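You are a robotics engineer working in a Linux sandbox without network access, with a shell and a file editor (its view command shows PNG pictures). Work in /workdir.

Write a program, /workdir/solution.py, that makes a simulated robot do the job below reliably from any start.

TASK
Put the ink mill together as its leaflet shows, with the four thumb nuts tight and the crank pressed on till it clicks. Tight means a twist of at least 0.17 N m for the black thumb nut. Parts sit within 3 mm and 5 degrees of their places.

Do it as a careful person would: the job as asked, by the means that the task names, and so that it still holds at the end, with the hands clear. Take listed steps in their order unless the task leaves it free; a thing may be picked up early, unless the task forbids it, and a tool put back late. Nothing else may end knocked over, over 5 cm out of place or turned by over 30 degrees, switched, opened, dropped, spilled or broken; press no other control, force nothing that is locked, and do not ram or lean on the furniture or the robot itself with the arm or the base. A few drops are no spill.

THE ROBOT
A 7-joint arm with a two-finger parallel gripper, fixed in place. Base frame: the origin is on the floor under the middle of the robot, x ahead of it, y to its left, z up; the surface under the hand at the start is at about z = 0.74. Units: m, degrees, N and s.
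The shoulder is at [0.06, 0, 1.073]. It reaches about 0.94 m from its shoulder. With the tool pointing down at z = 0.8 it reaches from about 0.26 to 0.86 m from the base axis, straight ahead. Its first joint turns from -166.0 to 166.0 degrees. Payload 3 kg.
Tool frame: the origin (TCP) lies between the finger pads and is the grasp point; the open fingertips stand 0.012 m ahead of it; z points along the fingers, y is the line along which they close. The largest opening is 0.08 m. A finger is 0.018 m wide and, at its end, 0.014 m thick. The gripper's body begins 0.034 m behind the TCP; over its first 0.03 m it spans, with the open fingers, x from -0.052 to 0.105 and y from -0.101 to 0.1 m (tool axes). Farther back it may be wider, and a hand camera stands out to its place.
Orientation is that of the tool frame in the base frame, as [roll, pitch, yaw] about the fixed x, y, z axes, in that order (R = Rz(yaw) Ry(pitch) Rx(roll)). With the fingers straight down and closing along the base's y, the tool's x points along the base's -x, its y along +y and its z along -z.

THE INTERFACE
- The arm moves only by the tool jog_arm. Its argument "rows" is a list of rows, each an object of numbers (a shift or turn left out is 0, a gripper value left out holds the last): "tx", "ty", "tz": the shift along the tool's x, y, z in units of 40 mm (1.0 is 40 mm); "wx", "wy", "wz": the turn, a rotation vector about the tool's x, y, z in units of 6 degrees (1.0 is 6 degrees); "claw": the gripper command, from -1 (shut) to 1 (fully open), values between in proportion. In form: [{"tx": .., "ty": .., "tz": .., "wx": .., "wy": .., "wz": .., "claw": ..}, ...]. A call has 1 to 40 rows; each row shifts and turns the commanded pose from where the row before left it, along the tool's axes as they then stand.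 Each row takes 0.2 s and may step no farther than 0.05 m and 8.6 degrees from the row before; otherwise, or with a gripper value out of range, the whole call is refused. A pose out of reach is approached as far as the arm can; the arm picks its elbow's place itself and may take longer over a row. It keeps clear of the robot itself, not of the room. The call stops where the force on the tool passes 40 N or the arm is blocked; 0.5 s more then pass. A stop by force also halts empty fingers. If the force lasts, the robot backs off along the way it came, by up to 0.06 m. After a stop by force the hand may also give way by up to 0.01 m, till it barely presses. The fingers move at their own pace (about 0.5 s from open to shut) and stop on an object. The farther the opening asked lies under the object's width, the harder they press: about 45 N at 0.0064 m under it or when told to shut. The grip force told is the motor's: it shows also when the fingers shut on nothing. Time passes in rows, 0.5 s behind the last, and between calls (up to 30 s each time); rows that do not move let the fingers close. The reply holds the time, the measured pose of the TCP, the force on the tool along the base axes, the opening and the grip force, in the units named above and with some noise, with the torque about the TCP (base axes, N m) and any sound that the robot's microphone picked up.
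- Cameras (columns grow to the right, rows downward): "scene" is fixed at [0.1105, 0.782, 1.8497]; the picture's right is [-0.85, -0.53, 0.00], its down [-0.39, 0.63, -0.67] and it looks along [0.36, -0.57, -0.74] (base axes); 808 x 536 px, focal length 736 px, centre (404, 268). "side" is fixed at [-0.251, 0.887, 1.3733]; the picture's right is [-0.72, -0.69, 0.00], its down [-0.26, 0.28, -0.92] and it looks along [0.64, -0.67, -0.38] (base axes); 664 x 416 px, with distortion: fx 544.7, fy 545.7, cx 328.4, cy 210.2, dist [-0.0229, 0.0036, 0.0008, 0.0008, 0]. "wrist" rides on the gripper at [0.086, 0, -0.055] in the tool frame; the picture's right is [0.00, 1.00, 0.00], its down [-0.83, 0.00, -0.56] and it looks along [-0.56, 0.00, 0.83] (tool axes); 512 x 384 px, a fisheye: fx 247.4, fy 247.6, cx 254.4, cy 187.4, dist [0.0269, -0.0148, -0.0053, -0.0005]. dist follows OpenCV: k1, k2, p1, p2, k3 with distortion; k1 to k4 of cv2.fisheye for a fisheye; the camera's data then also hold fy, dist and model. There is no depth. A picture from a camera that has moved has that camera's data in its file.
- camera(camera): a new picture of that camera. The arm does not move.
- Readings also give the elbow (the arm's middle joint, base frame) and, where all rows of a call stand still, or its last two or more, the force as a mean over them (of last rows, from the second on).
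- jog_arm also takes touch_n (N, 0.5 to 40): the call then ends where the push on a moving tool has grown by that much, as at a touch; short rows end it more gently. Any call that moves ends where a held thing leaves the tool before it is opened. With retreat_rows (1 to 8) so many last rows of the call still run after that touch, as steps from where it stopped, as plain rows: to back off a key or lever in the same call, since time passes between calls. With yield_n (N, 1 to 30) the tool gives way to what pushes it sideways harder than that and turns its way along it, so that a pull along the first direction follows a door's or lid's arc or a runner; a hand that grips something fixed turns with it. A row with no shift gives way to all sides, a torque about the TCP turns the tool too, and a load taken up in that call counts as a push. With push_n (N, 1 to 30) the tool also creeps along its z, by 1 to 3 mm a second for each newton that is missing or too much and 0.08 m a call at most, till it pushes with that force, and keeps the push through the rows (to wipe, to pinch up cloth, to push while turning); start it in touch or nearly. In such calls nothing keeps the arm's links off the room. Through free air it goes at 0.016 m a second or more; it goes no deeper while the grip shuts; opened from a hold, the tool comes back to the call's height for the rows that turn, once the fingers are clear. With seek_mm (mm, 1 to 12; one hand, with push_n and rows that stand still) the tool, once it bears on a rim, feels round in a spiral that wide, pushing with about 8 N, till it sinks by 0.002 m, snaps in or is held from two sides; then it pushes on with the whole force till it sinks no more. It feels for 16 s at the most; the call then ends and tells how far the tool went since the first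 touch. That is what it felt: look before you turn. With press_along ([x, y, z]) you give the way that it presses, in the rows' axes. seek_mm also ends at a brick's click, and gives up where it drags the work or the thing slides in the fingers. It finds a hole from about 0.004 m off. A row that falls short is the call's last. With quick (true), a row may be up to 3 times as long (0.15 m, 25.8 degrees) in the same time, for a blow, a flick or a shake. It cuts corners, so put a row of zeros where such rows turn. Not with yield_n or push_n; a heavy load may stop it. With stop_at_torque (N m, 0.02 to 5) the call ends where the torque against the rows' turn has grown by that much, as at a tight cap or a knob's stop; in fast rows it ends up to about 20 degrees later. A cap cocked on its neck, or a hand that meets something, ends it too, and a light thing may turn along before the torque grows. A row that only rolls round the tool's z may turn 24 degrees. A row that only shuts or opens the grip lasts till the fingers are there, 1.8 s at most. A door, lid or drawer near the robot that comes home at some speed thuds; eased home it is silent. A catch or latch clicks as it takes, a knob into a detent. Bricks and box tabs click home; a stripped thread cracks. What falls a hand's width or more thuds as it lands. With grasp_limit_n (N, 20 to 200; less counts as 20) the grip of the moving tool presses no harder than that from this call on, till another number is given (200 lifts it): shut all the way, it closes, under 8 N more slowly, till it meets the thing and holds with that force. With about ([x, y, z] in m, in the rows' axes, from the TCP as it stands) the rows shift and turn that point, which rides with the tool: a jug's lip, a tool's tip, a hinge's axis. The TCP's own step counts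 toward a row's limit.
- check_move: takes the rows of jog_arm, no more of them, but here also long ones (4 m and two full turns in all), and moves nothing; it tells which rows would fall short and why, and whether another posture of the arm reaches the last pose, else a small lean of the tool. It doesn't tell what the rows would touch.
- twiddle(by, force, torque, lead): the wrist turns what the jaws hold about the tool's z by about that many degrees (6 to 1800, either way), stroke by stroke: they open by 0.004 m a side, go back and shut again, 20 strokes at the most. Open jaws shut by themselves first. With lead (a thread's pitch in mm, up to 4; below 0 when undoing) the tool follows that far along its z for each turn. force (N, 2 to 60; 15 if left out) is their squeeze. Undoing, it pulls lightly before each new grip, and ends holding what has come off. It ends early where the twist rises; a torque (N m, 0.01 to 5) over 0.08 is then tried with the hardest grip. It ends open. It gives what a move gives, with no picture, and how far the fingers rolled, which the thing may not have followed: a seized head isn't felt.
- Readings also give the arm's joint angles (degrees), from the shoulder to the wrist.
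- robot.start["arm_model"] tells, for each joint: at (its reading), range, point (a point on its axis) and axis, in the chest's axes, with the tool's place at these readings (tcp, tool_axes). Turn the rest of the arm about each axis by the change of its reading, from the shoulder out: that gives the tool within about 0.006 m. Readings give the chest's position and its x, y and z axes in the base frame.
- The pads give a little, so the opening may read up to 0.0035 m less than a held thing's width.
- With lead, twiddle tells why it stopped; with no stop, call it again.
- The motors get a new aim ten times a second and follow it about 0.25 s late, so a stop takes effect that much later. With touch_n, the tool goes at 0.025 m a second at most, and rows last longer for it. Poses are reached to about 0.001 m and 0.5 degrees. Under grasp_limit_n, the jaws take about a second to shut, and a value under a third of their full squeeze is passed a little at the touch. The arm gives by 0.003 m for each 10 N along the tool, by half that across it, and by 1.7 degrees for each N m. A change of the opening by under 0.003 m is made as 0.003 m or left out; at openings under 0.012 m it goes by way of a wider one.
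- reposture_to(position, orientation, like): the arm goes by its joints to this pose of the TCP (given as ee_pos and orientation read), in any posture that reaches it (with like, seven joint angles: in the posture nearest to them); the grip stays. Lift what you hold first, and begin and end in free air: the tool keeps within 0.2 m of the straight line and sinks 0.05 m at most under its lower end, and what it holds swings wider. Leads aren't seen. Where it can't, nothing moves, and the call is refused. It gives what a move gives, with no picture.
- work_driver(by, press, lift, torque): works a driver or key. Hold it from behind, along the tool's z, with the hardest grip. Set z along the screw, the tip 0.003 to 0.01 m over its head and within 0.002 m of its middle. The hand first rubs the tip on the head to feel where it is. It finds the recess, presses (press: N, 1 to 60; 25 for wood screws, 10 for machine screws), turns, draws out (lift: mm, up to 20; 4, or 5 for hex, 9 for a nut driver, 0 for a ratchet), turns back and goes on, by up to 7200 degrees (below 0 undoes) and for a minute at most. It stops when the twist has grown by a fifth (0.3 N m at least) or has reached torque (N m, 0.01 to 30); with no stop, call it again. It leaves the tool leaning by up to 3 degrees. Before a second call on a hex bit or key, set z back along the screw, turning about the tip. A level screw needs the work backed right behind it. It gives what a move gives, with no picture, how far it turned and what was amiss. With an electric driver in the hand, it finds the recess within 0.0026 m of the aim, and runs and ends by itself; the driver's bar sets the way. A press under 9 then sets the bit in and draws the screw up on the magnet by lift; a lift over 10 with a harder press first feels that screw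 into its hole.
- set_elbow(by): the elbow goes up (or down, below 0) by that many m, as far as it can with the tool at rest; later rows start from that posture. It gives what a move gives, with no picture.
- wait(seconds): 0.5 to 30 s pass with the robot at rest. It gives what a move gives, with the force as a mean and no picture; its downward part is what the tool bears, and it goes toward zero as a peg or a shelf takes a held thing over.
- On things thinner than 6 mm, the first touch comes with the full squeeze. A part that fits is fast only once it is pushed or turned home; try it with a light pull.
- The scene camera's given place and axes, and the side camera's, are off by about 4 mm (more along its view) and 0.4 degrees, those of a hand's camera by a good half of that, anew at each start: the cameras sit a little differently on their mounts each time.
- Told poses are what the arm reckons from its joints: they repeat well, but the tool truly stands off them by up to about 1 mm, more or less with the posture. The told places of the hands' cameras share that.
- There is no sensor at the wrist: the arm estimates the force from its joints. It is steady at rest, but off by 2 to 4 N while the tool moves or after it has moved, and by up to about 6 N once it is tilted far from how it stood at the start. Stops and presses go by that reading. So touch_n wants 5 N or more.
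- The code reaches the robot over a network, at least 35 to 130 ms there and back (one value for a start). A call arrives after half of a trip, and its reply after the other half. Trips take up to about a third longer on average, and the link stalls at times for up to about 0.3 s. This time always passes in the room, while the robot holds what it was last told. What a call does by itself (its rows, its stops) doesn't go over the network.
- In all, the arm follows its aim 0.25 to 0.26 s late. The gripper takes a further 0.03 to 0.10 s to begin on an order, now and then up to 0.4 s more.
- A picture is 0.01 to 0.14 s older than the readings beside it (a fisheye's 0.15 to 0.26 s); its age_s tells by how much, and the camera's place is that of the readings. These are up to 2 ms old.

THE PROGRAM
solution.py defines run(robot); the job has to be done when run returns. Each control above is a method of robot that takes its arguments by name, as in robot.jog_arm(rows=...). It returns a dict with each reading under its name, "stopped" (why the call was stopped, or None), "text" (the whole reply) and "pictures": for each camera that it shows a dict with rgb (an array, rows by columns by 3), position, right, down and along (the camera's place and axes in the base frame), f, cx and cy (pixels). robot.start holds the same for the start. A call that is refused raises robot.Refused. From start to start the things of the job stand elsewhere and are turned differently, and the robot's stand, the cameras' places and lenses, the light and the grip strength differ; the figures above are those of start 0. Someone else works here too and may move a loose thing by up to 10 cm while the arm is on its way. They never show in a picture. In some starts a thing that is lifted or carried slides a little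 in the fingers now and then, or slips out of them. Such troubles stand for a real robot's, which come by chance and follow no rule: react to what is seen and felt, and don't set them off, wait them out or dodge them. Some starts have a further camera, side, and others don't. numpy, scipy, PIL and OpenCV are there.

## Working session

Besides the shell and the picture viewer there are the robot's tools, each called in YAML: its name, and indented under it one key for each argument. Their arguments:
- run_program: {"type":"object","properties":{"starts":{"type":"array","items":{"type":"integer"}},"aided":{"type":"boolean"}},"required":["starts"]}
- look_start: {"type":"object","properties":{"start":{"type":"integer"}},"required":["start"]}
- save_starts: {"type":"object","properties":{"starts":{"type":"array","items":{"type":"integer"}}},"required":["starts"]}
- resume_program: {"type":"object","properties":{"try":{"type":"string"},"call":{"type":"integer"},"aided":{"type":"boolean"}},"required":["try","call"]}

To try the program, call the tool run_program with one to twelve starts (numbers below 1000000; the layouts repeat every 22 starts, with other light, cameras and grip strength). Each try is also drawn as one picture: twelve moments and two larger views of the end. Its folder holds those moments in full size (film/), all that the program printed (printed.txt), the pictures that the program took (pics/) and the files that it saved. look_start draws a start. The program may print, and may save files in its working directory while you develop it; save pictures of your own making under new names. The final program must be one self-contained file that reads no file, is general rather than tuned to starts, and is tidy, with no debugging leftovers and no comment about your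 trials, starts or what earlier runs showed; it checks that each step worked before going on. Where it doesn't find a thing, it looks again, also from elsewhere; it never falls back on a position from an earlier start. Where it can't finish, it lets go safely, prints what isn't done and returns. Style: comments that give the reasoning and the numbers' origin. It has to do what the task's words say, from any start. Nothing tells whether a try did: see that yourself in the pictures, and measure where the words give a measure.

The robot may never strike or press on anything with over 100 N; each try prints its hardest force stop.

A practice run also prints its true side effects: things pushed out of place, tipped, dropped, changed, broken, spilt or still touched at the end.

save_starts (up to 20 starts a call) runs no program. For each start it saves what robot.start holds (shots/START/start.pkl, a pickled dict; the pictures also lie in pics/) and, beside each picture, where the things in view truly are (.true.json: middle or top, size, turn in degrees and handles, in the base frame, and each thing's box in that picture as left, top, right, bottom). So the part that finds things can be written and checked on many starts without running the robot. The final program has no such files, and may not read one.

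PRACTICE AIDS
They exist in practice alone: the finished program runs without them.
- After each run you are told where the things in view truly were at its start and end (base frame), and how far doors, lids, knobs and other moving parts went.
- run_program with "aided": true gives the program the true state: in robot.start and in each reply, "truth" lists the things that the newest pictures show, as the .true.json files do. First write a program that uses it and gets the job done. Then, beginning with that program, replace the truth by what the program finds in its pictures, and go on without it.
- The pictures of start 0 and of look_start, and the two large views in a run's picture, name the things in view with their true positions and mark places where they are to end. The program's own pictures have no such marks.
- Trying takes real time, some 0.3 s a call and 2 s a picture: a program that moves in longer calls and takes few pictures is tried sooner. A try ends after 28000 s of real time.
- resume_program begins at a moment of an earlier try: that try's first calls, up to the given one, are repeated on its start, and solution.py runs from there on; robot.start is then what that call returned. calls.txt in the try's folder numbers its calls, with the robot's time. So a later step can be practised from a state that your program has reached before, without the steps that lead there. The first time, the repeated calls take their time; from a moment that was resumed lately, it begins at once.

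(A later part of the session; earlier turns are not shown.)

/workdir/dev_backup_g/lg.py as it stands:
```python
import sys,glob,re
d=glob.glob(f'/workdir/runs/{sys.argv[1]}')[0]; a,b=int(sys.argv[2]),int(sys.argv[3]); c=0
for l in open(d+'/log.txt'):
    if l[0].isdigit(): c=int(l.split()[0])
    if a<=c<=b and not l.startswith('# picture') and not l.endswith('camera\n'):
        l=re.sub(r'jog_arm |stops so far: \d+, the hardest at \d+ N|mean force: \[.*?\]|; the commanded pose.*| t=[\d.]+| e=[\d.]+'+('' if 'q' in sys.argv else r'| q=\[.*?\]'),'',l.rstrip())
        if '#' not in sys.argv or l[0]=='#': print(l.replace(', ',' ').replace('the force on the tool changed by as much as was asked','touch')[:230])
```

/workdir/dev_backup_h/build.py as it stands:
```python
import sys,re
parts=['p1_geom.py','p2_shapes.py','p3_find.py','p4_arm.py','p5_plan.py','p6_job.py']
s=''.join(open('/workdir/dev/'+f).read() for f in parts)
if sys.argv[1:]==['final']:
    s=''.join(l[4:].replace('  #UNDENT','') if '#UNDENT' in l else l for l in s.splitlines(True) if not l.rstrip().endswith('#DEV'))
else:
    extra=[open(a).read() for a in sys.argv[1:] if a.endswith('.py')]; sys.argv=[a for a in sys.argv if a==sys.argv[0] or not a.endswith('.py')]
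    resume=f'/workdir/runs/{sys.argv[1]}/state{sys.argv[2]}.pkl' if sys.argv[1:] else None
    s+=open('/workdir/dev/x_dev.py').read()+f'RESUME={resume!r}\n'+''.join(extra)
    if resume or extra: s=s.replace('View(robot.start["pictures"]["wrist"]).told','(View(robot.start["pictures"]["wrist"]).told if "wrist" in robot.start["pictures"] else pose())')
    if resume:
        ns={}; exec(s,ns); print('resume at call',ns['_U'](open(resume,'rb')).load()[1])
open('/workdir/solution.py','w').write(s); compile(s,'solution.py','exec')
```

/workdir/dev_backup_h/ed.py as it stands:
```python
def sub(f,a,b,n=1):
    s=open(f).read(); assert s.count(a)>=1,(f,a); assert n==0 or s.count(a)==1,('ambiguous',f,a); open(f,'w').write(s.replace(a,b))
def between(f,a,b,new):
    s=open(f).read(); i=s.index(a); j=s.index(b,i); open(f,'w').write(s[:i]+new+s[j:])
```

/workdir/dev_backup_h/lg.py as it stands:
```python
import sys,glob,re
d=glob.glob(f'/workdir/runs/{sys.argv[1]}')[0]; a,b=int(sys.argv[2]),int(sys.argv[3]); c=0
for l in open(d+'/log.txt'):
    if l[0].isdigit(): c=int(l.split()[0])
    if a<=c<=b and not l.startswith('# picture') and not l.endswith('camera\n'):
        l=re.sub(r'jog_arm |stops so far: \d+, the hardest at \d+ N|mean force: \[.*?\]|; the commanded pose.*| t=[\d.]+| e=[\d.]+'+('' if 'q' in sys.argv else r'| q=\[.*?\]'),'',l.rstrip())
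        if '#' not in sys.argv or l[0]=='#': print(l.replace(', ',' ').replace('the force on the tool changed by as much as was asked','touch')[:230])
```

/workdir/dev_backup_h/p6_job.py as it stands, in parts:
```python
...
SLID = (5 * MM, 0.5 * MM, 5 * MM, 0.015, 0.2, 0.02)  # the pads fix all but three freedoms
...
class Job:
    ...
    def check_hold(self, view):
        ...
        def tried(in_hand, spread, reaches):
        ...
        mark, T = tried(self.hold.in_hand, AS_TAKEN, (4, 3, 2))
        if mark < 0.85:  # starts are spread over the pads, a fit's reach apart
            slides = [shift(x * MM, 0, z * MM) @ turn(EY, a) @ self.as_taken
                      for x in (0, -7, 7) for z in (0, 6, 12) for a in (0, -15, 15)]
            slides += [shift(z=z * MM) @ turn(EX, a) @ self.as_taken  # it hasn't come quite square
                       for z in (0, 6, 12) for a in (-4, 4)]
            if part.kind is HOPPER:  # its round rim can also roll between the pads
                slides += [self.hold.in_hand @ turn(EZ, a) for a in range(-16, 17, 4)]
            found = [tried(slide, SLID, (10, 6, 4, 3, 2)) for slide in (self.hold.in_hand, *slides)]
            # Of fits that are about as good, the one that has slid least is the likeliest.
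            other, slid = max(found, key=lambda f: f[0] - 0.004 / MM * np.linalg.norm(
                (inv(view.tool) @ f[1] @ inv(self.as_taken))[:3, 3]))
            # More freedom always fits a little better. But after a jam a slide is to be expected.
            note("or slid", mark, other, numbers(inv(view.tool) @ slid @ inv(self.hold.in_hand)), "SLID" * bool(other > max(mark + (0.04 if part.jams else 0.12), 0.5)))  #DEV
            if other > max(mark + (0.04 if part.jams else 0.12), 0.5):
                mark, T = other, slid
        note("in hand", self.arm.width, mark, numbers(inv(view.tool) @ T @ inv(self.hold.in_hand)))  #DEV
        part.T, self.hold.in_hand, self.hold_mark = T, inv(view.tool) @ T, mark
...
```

```bash
cd /workdir/dev && python - <<'E'
from ed import *
f='p6_job.py'
sub(f,"""            found = [tried(slide, SLID, (10, 6, 4, 3, 2)) for slide in (self.hold.in_hand, *slides)]
""","""            # An end that is close to the camera moves by many pixels, hence the second reach.
            found = [tried(slide, SLID, reaches) for slide in (self.hold.in_hand, *slides)
                     for reaches in ((10, 6, 4, 3, 2), (24, 14, 8, 4, 2))]
""")
E
python build.py; for r in 129 130 132 136; do echo == $r; python lg.py 040_start$r 0 900 '#' | grep -v "^# \(in hand\|frame\|felt\|gripped\|close look\|twists\|elbow\|identify\|or slid.*\]$\|seated [0-9.]* -\|=====\)" | sed -n '22,200p' | grep -v "^# take [0-2]\.\|^# survey" | cut -c1-130; done
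```

```text
== 129
# found cap bar 0.32 [-0.0175 0.21 0.000103] 0
# found bearing block 0.304 [-0.0702 0.229 0.000101] 0
# found thumb nut 0.272 [0.119 -0.172 -3.77e-05] 0
# found crank 0.26 [-0.475 -0.324 0.00627] 0
# found drive roller 0.24 [0.0789 -0.108 0.0241] 0
# found drive roller 0.222 [0.118 0.121 0.0239] 0
# found drive roller 0.207 [0.0308 -0.271 0.0236] 0
# studied dish 0.00843 5.78 [-0.0571 -0.083 0.995]
# found dish 0.724 [-0.219 0.044 -1.23e-05] 0
# TROUBLE the hand can't get at it
# MISS it isn't where it was
# found dish 0.931 [-0.279 0.0288 -3.14e-05] 0
# found bearing block 0.789 [-0.115 0.246 9.88e-05] 0
# found bearing block 0.757 [-0.0722 0.23 0.000101] 0
# found thumb nut 0.479 [-0.00668 -0.181 -6.77e-05] 0
# found thumb nut 0.312 [-0.278 -0.0152 0.0116] 90
# found cap bar 0.308 [-0.013 0.181 0.00428] 8.35
# studied dish 0.658 0 [-1.63e-10 1.45e-10 1]
# TROUBLE it isn't where it was
# seated 0.904 0.246 (0.979 0.928) [-0.6 0.1 0.2 | 0.4 -0.5 -0.4]
# gone thumb nut 0.479 (0.491) [-0.00668 -0.181 -6.77e-05]
# sought -0.859 [0.6 -0.6 0.9 | -0.1 -0.5 0.4] [0.9 0.4 -0.6]
# studied bearing block 0.839 0 [-2.24e-11 5.09e-11 1]
# found cap bar 0.951 [-0.0178 0.21 0.000103] 0
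# studied bearing block 0.835 0 [3.79e-11 3.5e-11 1]
# found cap bar 0.941 [-0.0586 0.378 0.000169] 0
# found bearing block 0.774 [0.0255 0.347 0.000173] 0
# seated 0.869 0.175 (0.766 0.771) [0.2 -0.3 0.2 | 0.3 0.8 0.2]
# found thumb nut 0.959 [0.104 0.389 0.000208] 0
# studied white roller 0.862 0 [-8.79e-13 4.06e-10 1]
# seated 0.902 0.427 (0.821 0.98) [0.5 0.1 0.4 | 2.8 1.0 1.0]
# found hopper 0.807 [0.12 0.235 0.000143] 0
# seated 0.916 0.578 (0.574 0.978) [0.8 -0.4 0.6 | 1.1 1.0 0.7]
# seated 0.931 0.691 (0.958 1) [0.9 0.8 0.7 | 0.6 -0.4 0.0]
# seated 0.911 0.296 (0.94 1) [1.2 -0.2 0.3 | -0.3 -1.1 -0.0]
# or slid 0.72 0.927 [-0.9 -0.6 0.8 | -4.4 -0.8 -0.0] SLID
# studied thumb nut 0.873 0 [3.11e-11 6.12e-12 1]
# sought 7.16 [2.0 -0.9 -7.2 | 0.3 -0.3 -0.2] [1.8 3.4 2]
# take 6.22 False 0.0234 0.037 [0.859 70.1 0.757 -5.24 -29.5 170] skew 1.75e-15 [-8.7 1.38e-09 15.1]
# studied thumb nut 0.89 0 [3.45e-11 7.48e-12 1]
# sought 8.1 [1.7 -0.3 -8.1 | -0.3 -0.5 -0.5] [0.8 2.2 -0.7]
# seated 0.93 0.998 (0.966 1) [0.2 1.3 1.0 | 1.0 -0.2 -0.0]
# seated 0.941 0.293 (0.987 0.982) [-0.3 0.2 0.3 | 0.3 0.0 0.1]
# studied guard 0.849 0 [-9.02e-10 3.79e-10 1]
# gone crank 0.368 (0.494) [0.0731 -0.259 0.00641]
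# sought -1.96 [1.2 -0.3 -8.0 | 0.5 0.5 0.1] [-2.5 0.5 0.1]
# take 8.33 False 0.0055 0.043 [0.786 36.3 0.761 11.9 -1.39 173] skew 19.1 [24 3 13.9]
# studied crank 0.769 1.66 [1 0.00017 0.0289]
# seated 0.662 0.476 (0.933 1) [0.5 -0.5 0.9 | -0.3 90.2 -1.7]
== 130
# found bearing block 0.746 [-0.284 0.213 -0.000571] 0
# found dish 0.692 [-0.214 0.0575 -0.000496] 0
# found bearing block 0.426 [0.0722 0.511 -0.000366] 0
# found cap bar 0.39 [-0.0934 -0.565 0.000359] 0
# found drive roller 0.316 [-0.0581 0.635 0.0231] 0
# found thumb nut 0.284 [0.0227 -0.229 0.000219] 0
# found drive roller 0.243 [0.00584 0.25 0.0234] 0
# found drive roller 0.241 [-0.0736 0.598 0.0231] 0
# found bearing block 0.222 [-0.112 0.511 -0.000587] 0
# found crank 0.204 [0.139 -0.232 0.00677] 0
# or slid 0.811 0.937 [-0.6 0.1 0.8 | -0.1 -0.9 -0.4] SLID
# MISS it slipped out of the fingers
# found dish 0.664 [-0.0537 0.00172 0.0144] 7.02
# found dish 0.973 [-0.0552 0.00166 0.0161] 4.04
# studied dish 0.721 4.04 [-0.00586 0.0702 0.998]
# TROUBLE it slipped out of the fingers
# or slid 0.31 0.777 [-3.0 0.4 1.4 | -0.4 2.2 0.3] SLID
# sought -1.96 [1.6 0.7 1.2 | -0.8 -0.6 -0.4] [-1.1 -2.2 8.4]
# or slid 0.693 0.977 [1.6 0.0 1.2 | -0.1 -0.1 0.7] SLID
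# take 4.28 True 0.0148 0.032 [0.563 -28.9 0.76 -7.54 -20.1 -41.5] skew 8 [5.13 0 19.7]
# sought -1.24 [2.1 -0.6 0.6 | -0.0 -0.3 0.1] [1 1.3 0.5]
# or slid 0.818 0.98 [-1.6 -0.1 -0.6 | -0.4 -0.8 0.2] SLID
# or slid 0.391 0.92 [-0.7 -0.4 2.5 | -0.5 2.0 2.1] SLID
# sought -1.7 [1.2 0.1 1.7 | -0.3 -0.2 -0.8] [-1.3 -0.5 0.1]
# seated 0.92 0.0654 (0.971 0.989) [0.7 -0.2 0.1 | 1.6 -0.0 -0.5]
# sought 6.98 [1.9 -0.4 -7.0 | 0.3 0.0 -0.2] [0.9 0.2 0.2]
# seated 0.896 0.51 (0.934 1) [-0.6 -0.8 0.5 | -0.6 -1.1 0.0]
# sought 6.8 [0.5 -0.7 -6.8 | 0.1 -0.3 0.0] [-0.1 -0.5 0.3]
# seated 0.982 1.15 (0.942 1) [0.8 -1.3 1.1 | -0.3 -1.2 0.0]
# sought 6.27 [0.9 -0.2 -6.3 | -0.4 -0.0 0.6] [-1 1.9 1.4]
# seated 0.975 0.829 (0.915 1) [1.1 -0.8 0.8 | 0.5 -0.7 0.0]
# take 7.71 False 0.0234 0.037 [0.68 -9.69 0.757 -39.4 -6.73 99.7] skew 1.95e-16 [-11.2 -1.11e-12 13.4]
# studied thumb nut 0.872 0.0751 [0.00131 -4.74e-05 1]
# sought 7.14 [2.9 -0.0 -7.1 | 0.3 -0.2 0.0] [1.3 0.4 -1]
# seated 0.997 1.14 (0.958 1) [1.0 1.4 1.1 | 0.8 0.1 0.0]
# sought -0.378 [1.0 -0.4 0.4 | -0.7 -0.6 0.1] [0.2 0.8 1.2]
# studied guard 0.86 0 [-5.87e-11 -1.21e-09 1]
# or slid 0.423 0.903 [-0.4 0.9 0.9 | 4.5 -0.6 0.3] SLID
# sought -2.81 [2.5 -1.4 1.8 | -0.9 -2.4 0.4] [1.1 -1.7 -1.4]
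== 132
# found dish 0.698 [-0.24 -0.00752 -0.000432] 0
# found guard 0.688 [0.0389 -0.346 0.000182] 0
# found crank 0.287 [0.164 -0.186 0.00667] 0
# found drive roller 0.261 [-0.0193 0.646 0.0234] 0
# found drive roller 0.258 [0.0231 0.426 0.0238] 0
# found drive roller 0.24 [0.114 0.474 0.0237] 0
# found drive roller 0.231 [0.0453 -0.266 0.0239] 0
# found crank 0.22 [-0.161 0.552 0.00622] 0
# found thumb nut 0.218 [0.139 -0.167 0.000153] 0
# found crank 0.214 [0.157 -0.247 0.00669] 0
# found thumb nut 0.206 [-0.0296 -0.0782 3.85e-05] 0
# sought -0.485 [-0.8 -1.0 -0.0 | 0.4 -0.3 0.1] [0.4 -0.1 8.7]
# take 6.44 True 0.0148 0.043 [0.747 5.6 0.762 -9.08 -12.7 194] skew 34 [-1.78 5.55e-14 22.7]
# or slid 0.321 0.893 [-5.4 0.0 -1.2 | 0.2 -3.2 -0.9] SLID
# sought 7.48 [1.9 0.2 -7.5 | 0.3 -0.4 0.3] [3.8 -0.1 1.8]
# seated 0.958 1.2 (0.895 1) [1.0 0.9 1.2 | 1.1 0.2 0.0]
# sought 7.98 [-0.1 -0.9 -8.0 | -0.3 -0.6 1.7] [2.6 -0.5 2.2]
# seated 0.997 1.13 (0.922 1) [0.9 -0.9 1.1 | -0.0 -0.8 0.0]
# seated 0.951 0.797 (0.917 1) [-1.2 0.4 0.8 | -0.5 0.6 0.0]
# or slid 0.617 0.902 [0.2 -0.8 -0.7 | -5.2 1.6 0.1] SLID
# studied thumb nut 0.92 0 [4.57e-11 -6.69e-11 1]
# sought 7.67 [2.4 0.3 -7.7 | 0.0 0.2 0.3] [2.1 -1.5 1.5]
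# seated 0.973 1.19 (0.95 1) [1.2 0.4 1.2 | 0.7 -0.6 0.0]
# take 9.29 False 0.044 0.06 [0.882 16.7 0.773 -28.2 -43.5 160] skew 16 [-25.3 -2.78e-14 21.2]
# MISS it slipped out of the fingers
# found hopper 0.856 [0.24 0.281 1.3e-05] 0
# studied hopper 0.856 0 [4.25e-11 1.01e-11 1]
# TROUBLE it slipped out of the fingers
# take 10.1 False 0.044 0.06 [0.882 17.2 0.777 -25.6 -44.2 160] skew 12 [-25.3 0 28.2]
# or slid 0.385 0.944 [1.4 1.0 1.2 | 8.0 0.0 -0.1] SLID
# studied hopper 0.905 0 [-1.13e-10 5.31e-10 1]
# seated 0.967 0.401 (0.898 0.989) [-0.4 -0.5 0.4 | 0.2 -0.0 -0.0]
# studied guard 0.737 0 [-2.72e-10 -8.22e-10 1]
# sought -4.04 [3.8 -2.1 1.7 | -0.4 -1.9 0.9] [3.2 -1.5 1]
== 136
# found bearing block 0.664 [-0.0918 -0.216 0.00033] 0
# found drive roller 0.578 [0.0417 -0.221 0.024] 0
# found drive roller 0.484 [-0.0728 0.657 0.0226] 0
# found cap bar 0.368 [-0.0995 -0.568 0.000915] 0
# found bearing block 0.26 [0.0713 0.51 -0.00081] 0
# found bearing block 0.253 [-0.112 0.51 -0.000824] 0
# found thumb nut 0.245 [-0.0344 -0.194 0.000279] 0
# found crank 0.207 [0.0929 -0.163 0.00673] 0
# MISS it slipped out of the fingers
# found bearing block 0.828 [-0.216 0.147 -0.000219] 0
# studied bearing block 0.802 0 [8.84e-11 3.84e-11 1]
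# TROUBLE it slipped out of the fingers
# take 6.65 False 0.0258 0.04 [0.726 -10.5 0.755 -4.42 8.97 26.3] skew 1.78e-15 [-2.67 -5.2e-10 15.1]
# studied bearing block 0.831 0.341 [0.00587 -0.000983 1]
# MISS it slipped out of the fingers
# found bearing block 0.849 [0.0461 0.189 0.00705] 90
# studied bearing block 0.712 90 [1.15e-10 1 -8.38e-11]
# TROUBLE it slipped out of the fingers
# take 10.4 False 0.0258 0.043 [0.65 -0.0849 0.761 29.1 -10.6 -96.4] skew 8 [12.1 1.11e-13 23]
# studied bearing block 0.807 0.371 [-0.00549 0.00344 1]
# seated 0.857 0.745 (0.919 0.685) [-0.4 0.0 0.7 | -0.2 -0.6 0.2]
# or slid 0.385 0.571 [2.8 -0.1 4.2 | -0.7 -9.2 -0.3] SLID
# seated 0.805 1.89 (0.795 0.988) [-0.0 -0.7 1.9 | 2.2 0.7 0.7]
# or slid 0.192 0.8 [-0.0 0.0 2.2 | 0.3 -0.2 -5.0] SLID
# seated 0.969 0.233 (0.987 0.988) [0.8 -0.6 0.2 | 0.5 -0.0 -0.1]
# or slid 0.749 0.873 [-0.4 0.1 1.4 | 0.0 -1.9 0.0] SLID
# seated 0.893 0.16 (0.971 1) [-0.9 -0.0 0.2 | -0.4 -0.2 0.0]
# MISS it isn't where it was
# found thumb nut 0.936 [-0.162 0.0966 -0.000152] 0
# found thumb nut 0.296 [-0.174 -0.0139 0.0117] 82
# studied thumb nut 0.873 0 [-1.48e-12 1.95e-11 1]
# TROUBLE it isn't where it was
# seated 0.972 0.354 (0.972 1) [-0.7 -0.6 0.4 | -0.7 0.6 0.0]
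# seated 0.985 0.121 (0.972 1) [0.9 -0.0 0.1 | -0.1 -0.7 -0.0]
# sought 7.65 [2.1 0.9 -7.6 | 0.2 -0.3 -0.1] [3.4 -1.2 0.5]
# seated 0.972 1.57 (0.966 1) [1.2 0.6 1.6 | 0.5 -0.5 0.0]
# seated 0.84 0.931 (0.968 0.985) [0.2 -0.9 0.9 | 0.2 0.0 -0.0]
# studied guard 0.817 0 [2.21e-10 -7.26e-11 1]
# TROUBLE it doesn't go in
# TROUBLE it doesn't go in
# studied guard 0.81 0 [3e-11 1.13e-09 1]
# take 3.36 True 0.0178 0.031 [0.491 -24.4 0.755 -8.23 5.67 55.4] skew 15 [16.5 0 11.9]
# sought -5.65 [5.3 -1.5 2.5 | -0.9 -2.0 1.1] [3.7 -2.9 0]
```

```bash
cd /workdir/dev && for r in 128 132 136; do echo == $r; awk '/======== step/{c=$4} c==18' /workdir/runs/040_start$r/log.txt | grep -v camera | tail -16 | sed 's/ e=.*q=\[[^]]*\]//' | cut -c1-330; done; grep -c "snap" /workdir/runs/040*/log.txt
```

```text
== 128
# picture s772held
# frame 0.736 [0.2 0.1 0.6 | 0.0 0.0 -0.1]
773 jog_arm ((rows 4) (touch_n 6)) t=1324.8 p=[0.6669, -0.3207, 0.8072] F=[-0.6, -1.6, -1.8] M=[0.14, -0.31, -0.08] w=0.0171 g=33.4 
774 jog_arm ((rows 2)) t=1325.8 p=[0.6682, -0.3208, 0.8068] F=[-0.6, -1.3, -0.7] M=[0.12, -0.34, -0.16] w=0.0171 g=32.6 
775 jog_arm ((rows 2)) t=1326.8 p=[0.6671, -0.3211, 0.8065] F=[-0.8, -0.7, -0.3] M=[0.09, -0.39, -0.14] w=0.0171 g=32.6 
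776 jog_arm ((rows 2)) t=1327.8 p=[0.6679, -0.3195, 0.8073] F=[0.2, -0.8, -0.2] M=[0.1, -0.25, -0.09] w=0.0171 g=33.5 
777 jog_arm ((rows 2)) t=1328.8 p=[0.6669, -0.3213, 0.8069] F=[0.1, -0.1, -0.5] M=[-0.04, -0.3, -0.1] w=0.0171 g=33.1 
778 jog_arm ((rows 7) (touch_n 6)) t=1331.0 p=[0.6678, -0.3031, 0.8065] F=[-1.4, -2.5, -2.4] M=[0.38, -0.42, -0.04] w=0.0171 g=33.4 heard: snap / stopped in row 7: the force on the tool changed by as much as was asked; the commanded pose now lies on the row's line, as far along as the tool got
# felt -0.00597 [0.0 -0.3 0.4 | -0.3 -0.0 -0.1] [-1.4 -2.5 -2.4]
779 jog_arm ((rows 1)) t=1332.0 p=[0.6679, -0.3032, 0.8065] F=[-1.7, -2.7, -0.7] M=[0.34, -0.42, 0.03] w=0.0241 g=0.0 mean force: [-1.64, -2.6, -1.02]
780 jog_arm ((rows 6)) t=1333.8 p=[0.6661, -0.304, 0.8514] F=[-0.9, -1.2, -1.3] M=[0.16, -0.27, -0.16] w=0.0241 g=0.0 
781 wait ((seconds 5)) t=1339.5 p=[0.6665, -0.3037, 0.8524] F=[-0.2, -1.2, -0.9] M=[0.15, -0.16, -0.16] w=0.0241 g=0.1 mean force: [-0.37, -1.28, -0.97]
# frame 0.404 [-0.2 0.3 1.0 | 0.1 0.0 0.0]
# seated 0.621 0.786 (0.898 1) [-0.6 -0.8 -0.4 | 0.3 89.9 -0.9] 
# picture s782in
783 jog_arm ((rows 23)) t=1345.5 p=[0.4623, -0.2012, 1.0197] F=[-2.5, -2.2, 0.2] M=[0.19, -0.35, -0.04] w=0.0795 g=0.0 
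== 132
770 jog_arm ((rows 4) (touch_n 6)) t=1313.4 p=[0.6684, -0.1239, 0.8097] F=[2.1, -0.5, 0.8] M=[-0.12, 0.28, 0.26] w=0.0174 g=31.1 
771 jog_arm ((rows 2)) t=1314.4 p=[0.6683, -0.1243, 0.8107] F=[2.6, -0.1, 0.7] M=[-0.15, 0.38, 0.26] w=0.0174 g=30.8 
772 jog_arm ((rows 2)) t=1315.3 p=[0.6679, -0.1232, 0.81] F=[2.2, -0.2, 0.2] M=[-0.19, 0.28, 0.19] w=0.0174 g=30.5 
773 jog_arm ((rows 2)) t=1316.3 p=[0.6679, -0.1232, 0.8101] F=[2.3, -0.1, 0.2] M=[-0.2, 0.3, 0.2] w=0.0174 g=31.1 
774 jog_arm ((rows 2)) t=1317.2 p=[0.6678, -0.1242, 0.8098] F=[2.5, 0.0, 0.6] M=[-0.24, 0.33, 0.21] w=0.0174 g=31.1 
775 jog_arm ((rows 7) (touch_n 6)) t=1318.5 p=[0.6679, -0.1211, 0.8097] F=[1.7, -2.0, 0.5] M=[-0.13, 0.18, 0.26] w=0.0174 g=31.4 stopped in row 4: the force on the tool changed by as much as was asked; the commanded pose now lies on the row's line, as far along as the tool got
# felt 14.9 [-14.7 -0.0 -2.4 | -0.1 0.2 -0.3] [1.7 -2 0.5]
776 jog_arm ((rows 5) (push_n 30) (press_along (0.983 0.00131 0.182)) (seek_mm 3)) t=1323.2 p=[0.666, -0.1022, 0.809] F=[3.2, -1.5, 1.0] M=[-0.29, 0.38, 0.16] w=0.0174 g=30.9 mean force: [1.98, -9.63, 0.94] / the tool went since the first touch: [-0.0015, 0.0188, -0.0009] / heard: snap / stopped in row 5: it sank and bears again
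# sought -4.04 [3.8 -2.1 1.7 | -0.4 -1.9 0.9] [3.2 -1.5 1]
777 jog_arm ((rows 1)) t=1324.1 p=[0.6659, -0.1023, 0.8091] F=[2.7, -1.2, 1.5] M=[-0.18, 0.38, 0.12] w=0.0243 g=0.0 mean force: [3.2, -1.51, 1.49]
778 jog_arm ((rows 6)) t=1325.9 p=[0.665, -0.108, 0.8537] F=[2.5, -0.1, 1.0] M=[-0.16, 0.39, 0.08] w=0.0243 g=0.2 
779 wait ((seconds 5)) t=1331.4 p=[0.665, -0.108, 0.8536] F=[2.3, 0.1, 1.1] M=[-0.16, 0.38, 0.09] w=0.0243 g=0.2 mean force: [2.53, -0.08, 0.97]
# frame 0.821 [0.4 -0.5 -0.4 | -0.1 -0.0 0.1]
# seated 0.993 -1.76 (0.959 0.453) [-0.7 1.8 -0.1 | 0.4 90.0 -0.1] 
# picture s780in
781 jog_arm ((rows 18)) t=1336.4 p=[0.5026, -0.0797, 1.02] F=[1.8, 0.5, -0.1] M=[0.0, 0.21, -0.03] w=0.0801 g=0.0 
== 136
# picture s792held
# frame 0.942 [0.8 -0.4 -0.5 | -0.0 -0.0 -0.0]
793 jog_arm ((rows 4) (touch_n 6)) t=1418.6 p=[0.6686, -0.2753, 0.8093] F=[0.9, -1.7, -0.4] M=[-0.04, 0.12, 0.1] w=0.0173 g=36.8 
794 jog_arm ((rows 2)) t=1419.6 p=[0.668, -0.2746, 0.8103] F=[0.2, -1.3, 0.1] M=[0.0, 0.11, 0.02] w=0.0173 g=37.2 
795 jog_arm ((rows 2)) t=1420.6 p=[0.6679, -0.2746, 0.81] F=[0.9, -1.8, -0.7] M=[0.1, 0.2, 0.1] w=0.0173 g=37.3 
796 jog_arm ((rows 7) (touch_n 6)) t=1422.0 p=[0.6683, -0.2719, 0.8098] F=[1.5, -2.2, -0.3] M=[0.24, 0.19, 0.02] w=0.0173 g=37.5 stopped in row 4: the force on the tool changed by as much as was asked; the commanded pose now lies on the row's line, as far along as the tool got
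# felt 14.5 [-14.3 -0.2 -2.5 | 0.2 -0.1 -0.1] [1.5 -2.2 -0.3]
797 jog_arm ((rows 5) (push_n 30) (press_along (0.984 0.0139 0.177)) (seek_mm 3)) t=1426.8 p=[0.6667, -0.2517, 0.8084] F=[3.7, -2.9, 0.0] M=[0.04, 0.34, 0.11] w=0.0172 g=36.8 mean force: [1.7, -9.8, -0.15] / the tool went since the first touch: [-0.0011, 0.0201, -0.0018] / heard: snap / stopped in row 5: it sank and bears again,
# sought -5.65 [5.3 -1.5 2.5 | -0.9 -2.0 1.1] [3.7 -2.9 0]
798 jog_arm ((rows 1)) t=1427.8 p=[0.6666, -0.2518, 0.8083] F=[1.9, -3.1, -1.8] M=[0.06, 0.34, 0.04] w=0.0242 g=0.1 mean force: [2.76, -3.53, -1.32]
799 jog_arm ((rows 6)) t=1429.6 p=[0.6662, -0.2579, 0.8529] F=[1.5, 1.2, -1.9] M=[-0.04, 0.24, -0.06] w=0.0242 g=0.1 
800 wait ((seconds 5)) t=1435.2 p=[0.6662, -0.2579, 0.8528] F=[1.5, 1.2, -2.0] M=[-0.06, 0.25, -0.05] w=0.0242 g=0.0 mean force: [1.54, 1.19, -1.92]
# frame 0.605 [0.5 -0.3 -0.3 | -0.0 -0.0 -0.0]
# seated 0.975 -1.89 (1 0.496) [-0.2 1.9 0.3 | 0.0 90.0 -0.2] 
# picture s801in
802 jog_arm ((rows 17)) t=1439.8 p=[0.4731, -0.1758, 1.0184] F=[2.7, 0.4, -0.7] M=[-0.12, 0.57, -0.08] w=0.08 g=0.2 
/workdir/runs/040_start119/log.txt:1
/workdir/runs/040_start126/log.txt:1
/workdir/runs/040_start127/log.txt:1
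/workdir/runs/040_start128/log.txt:1
/workdir/runs/040_start129/log.txt:1
/workdir/runs/040_start130/log.txt:1
/workdir/runs/040_start131/log.txt:1
/workdir/runs/040_start132/log.txt:1
/workdir/runs/040_start133/log.txt:1
/workdir/runs/040_start134/log.txt:1
/workdir/runs/040_start135/log.txt:1
/workdir/runs/040_start136/log.txt:1
```

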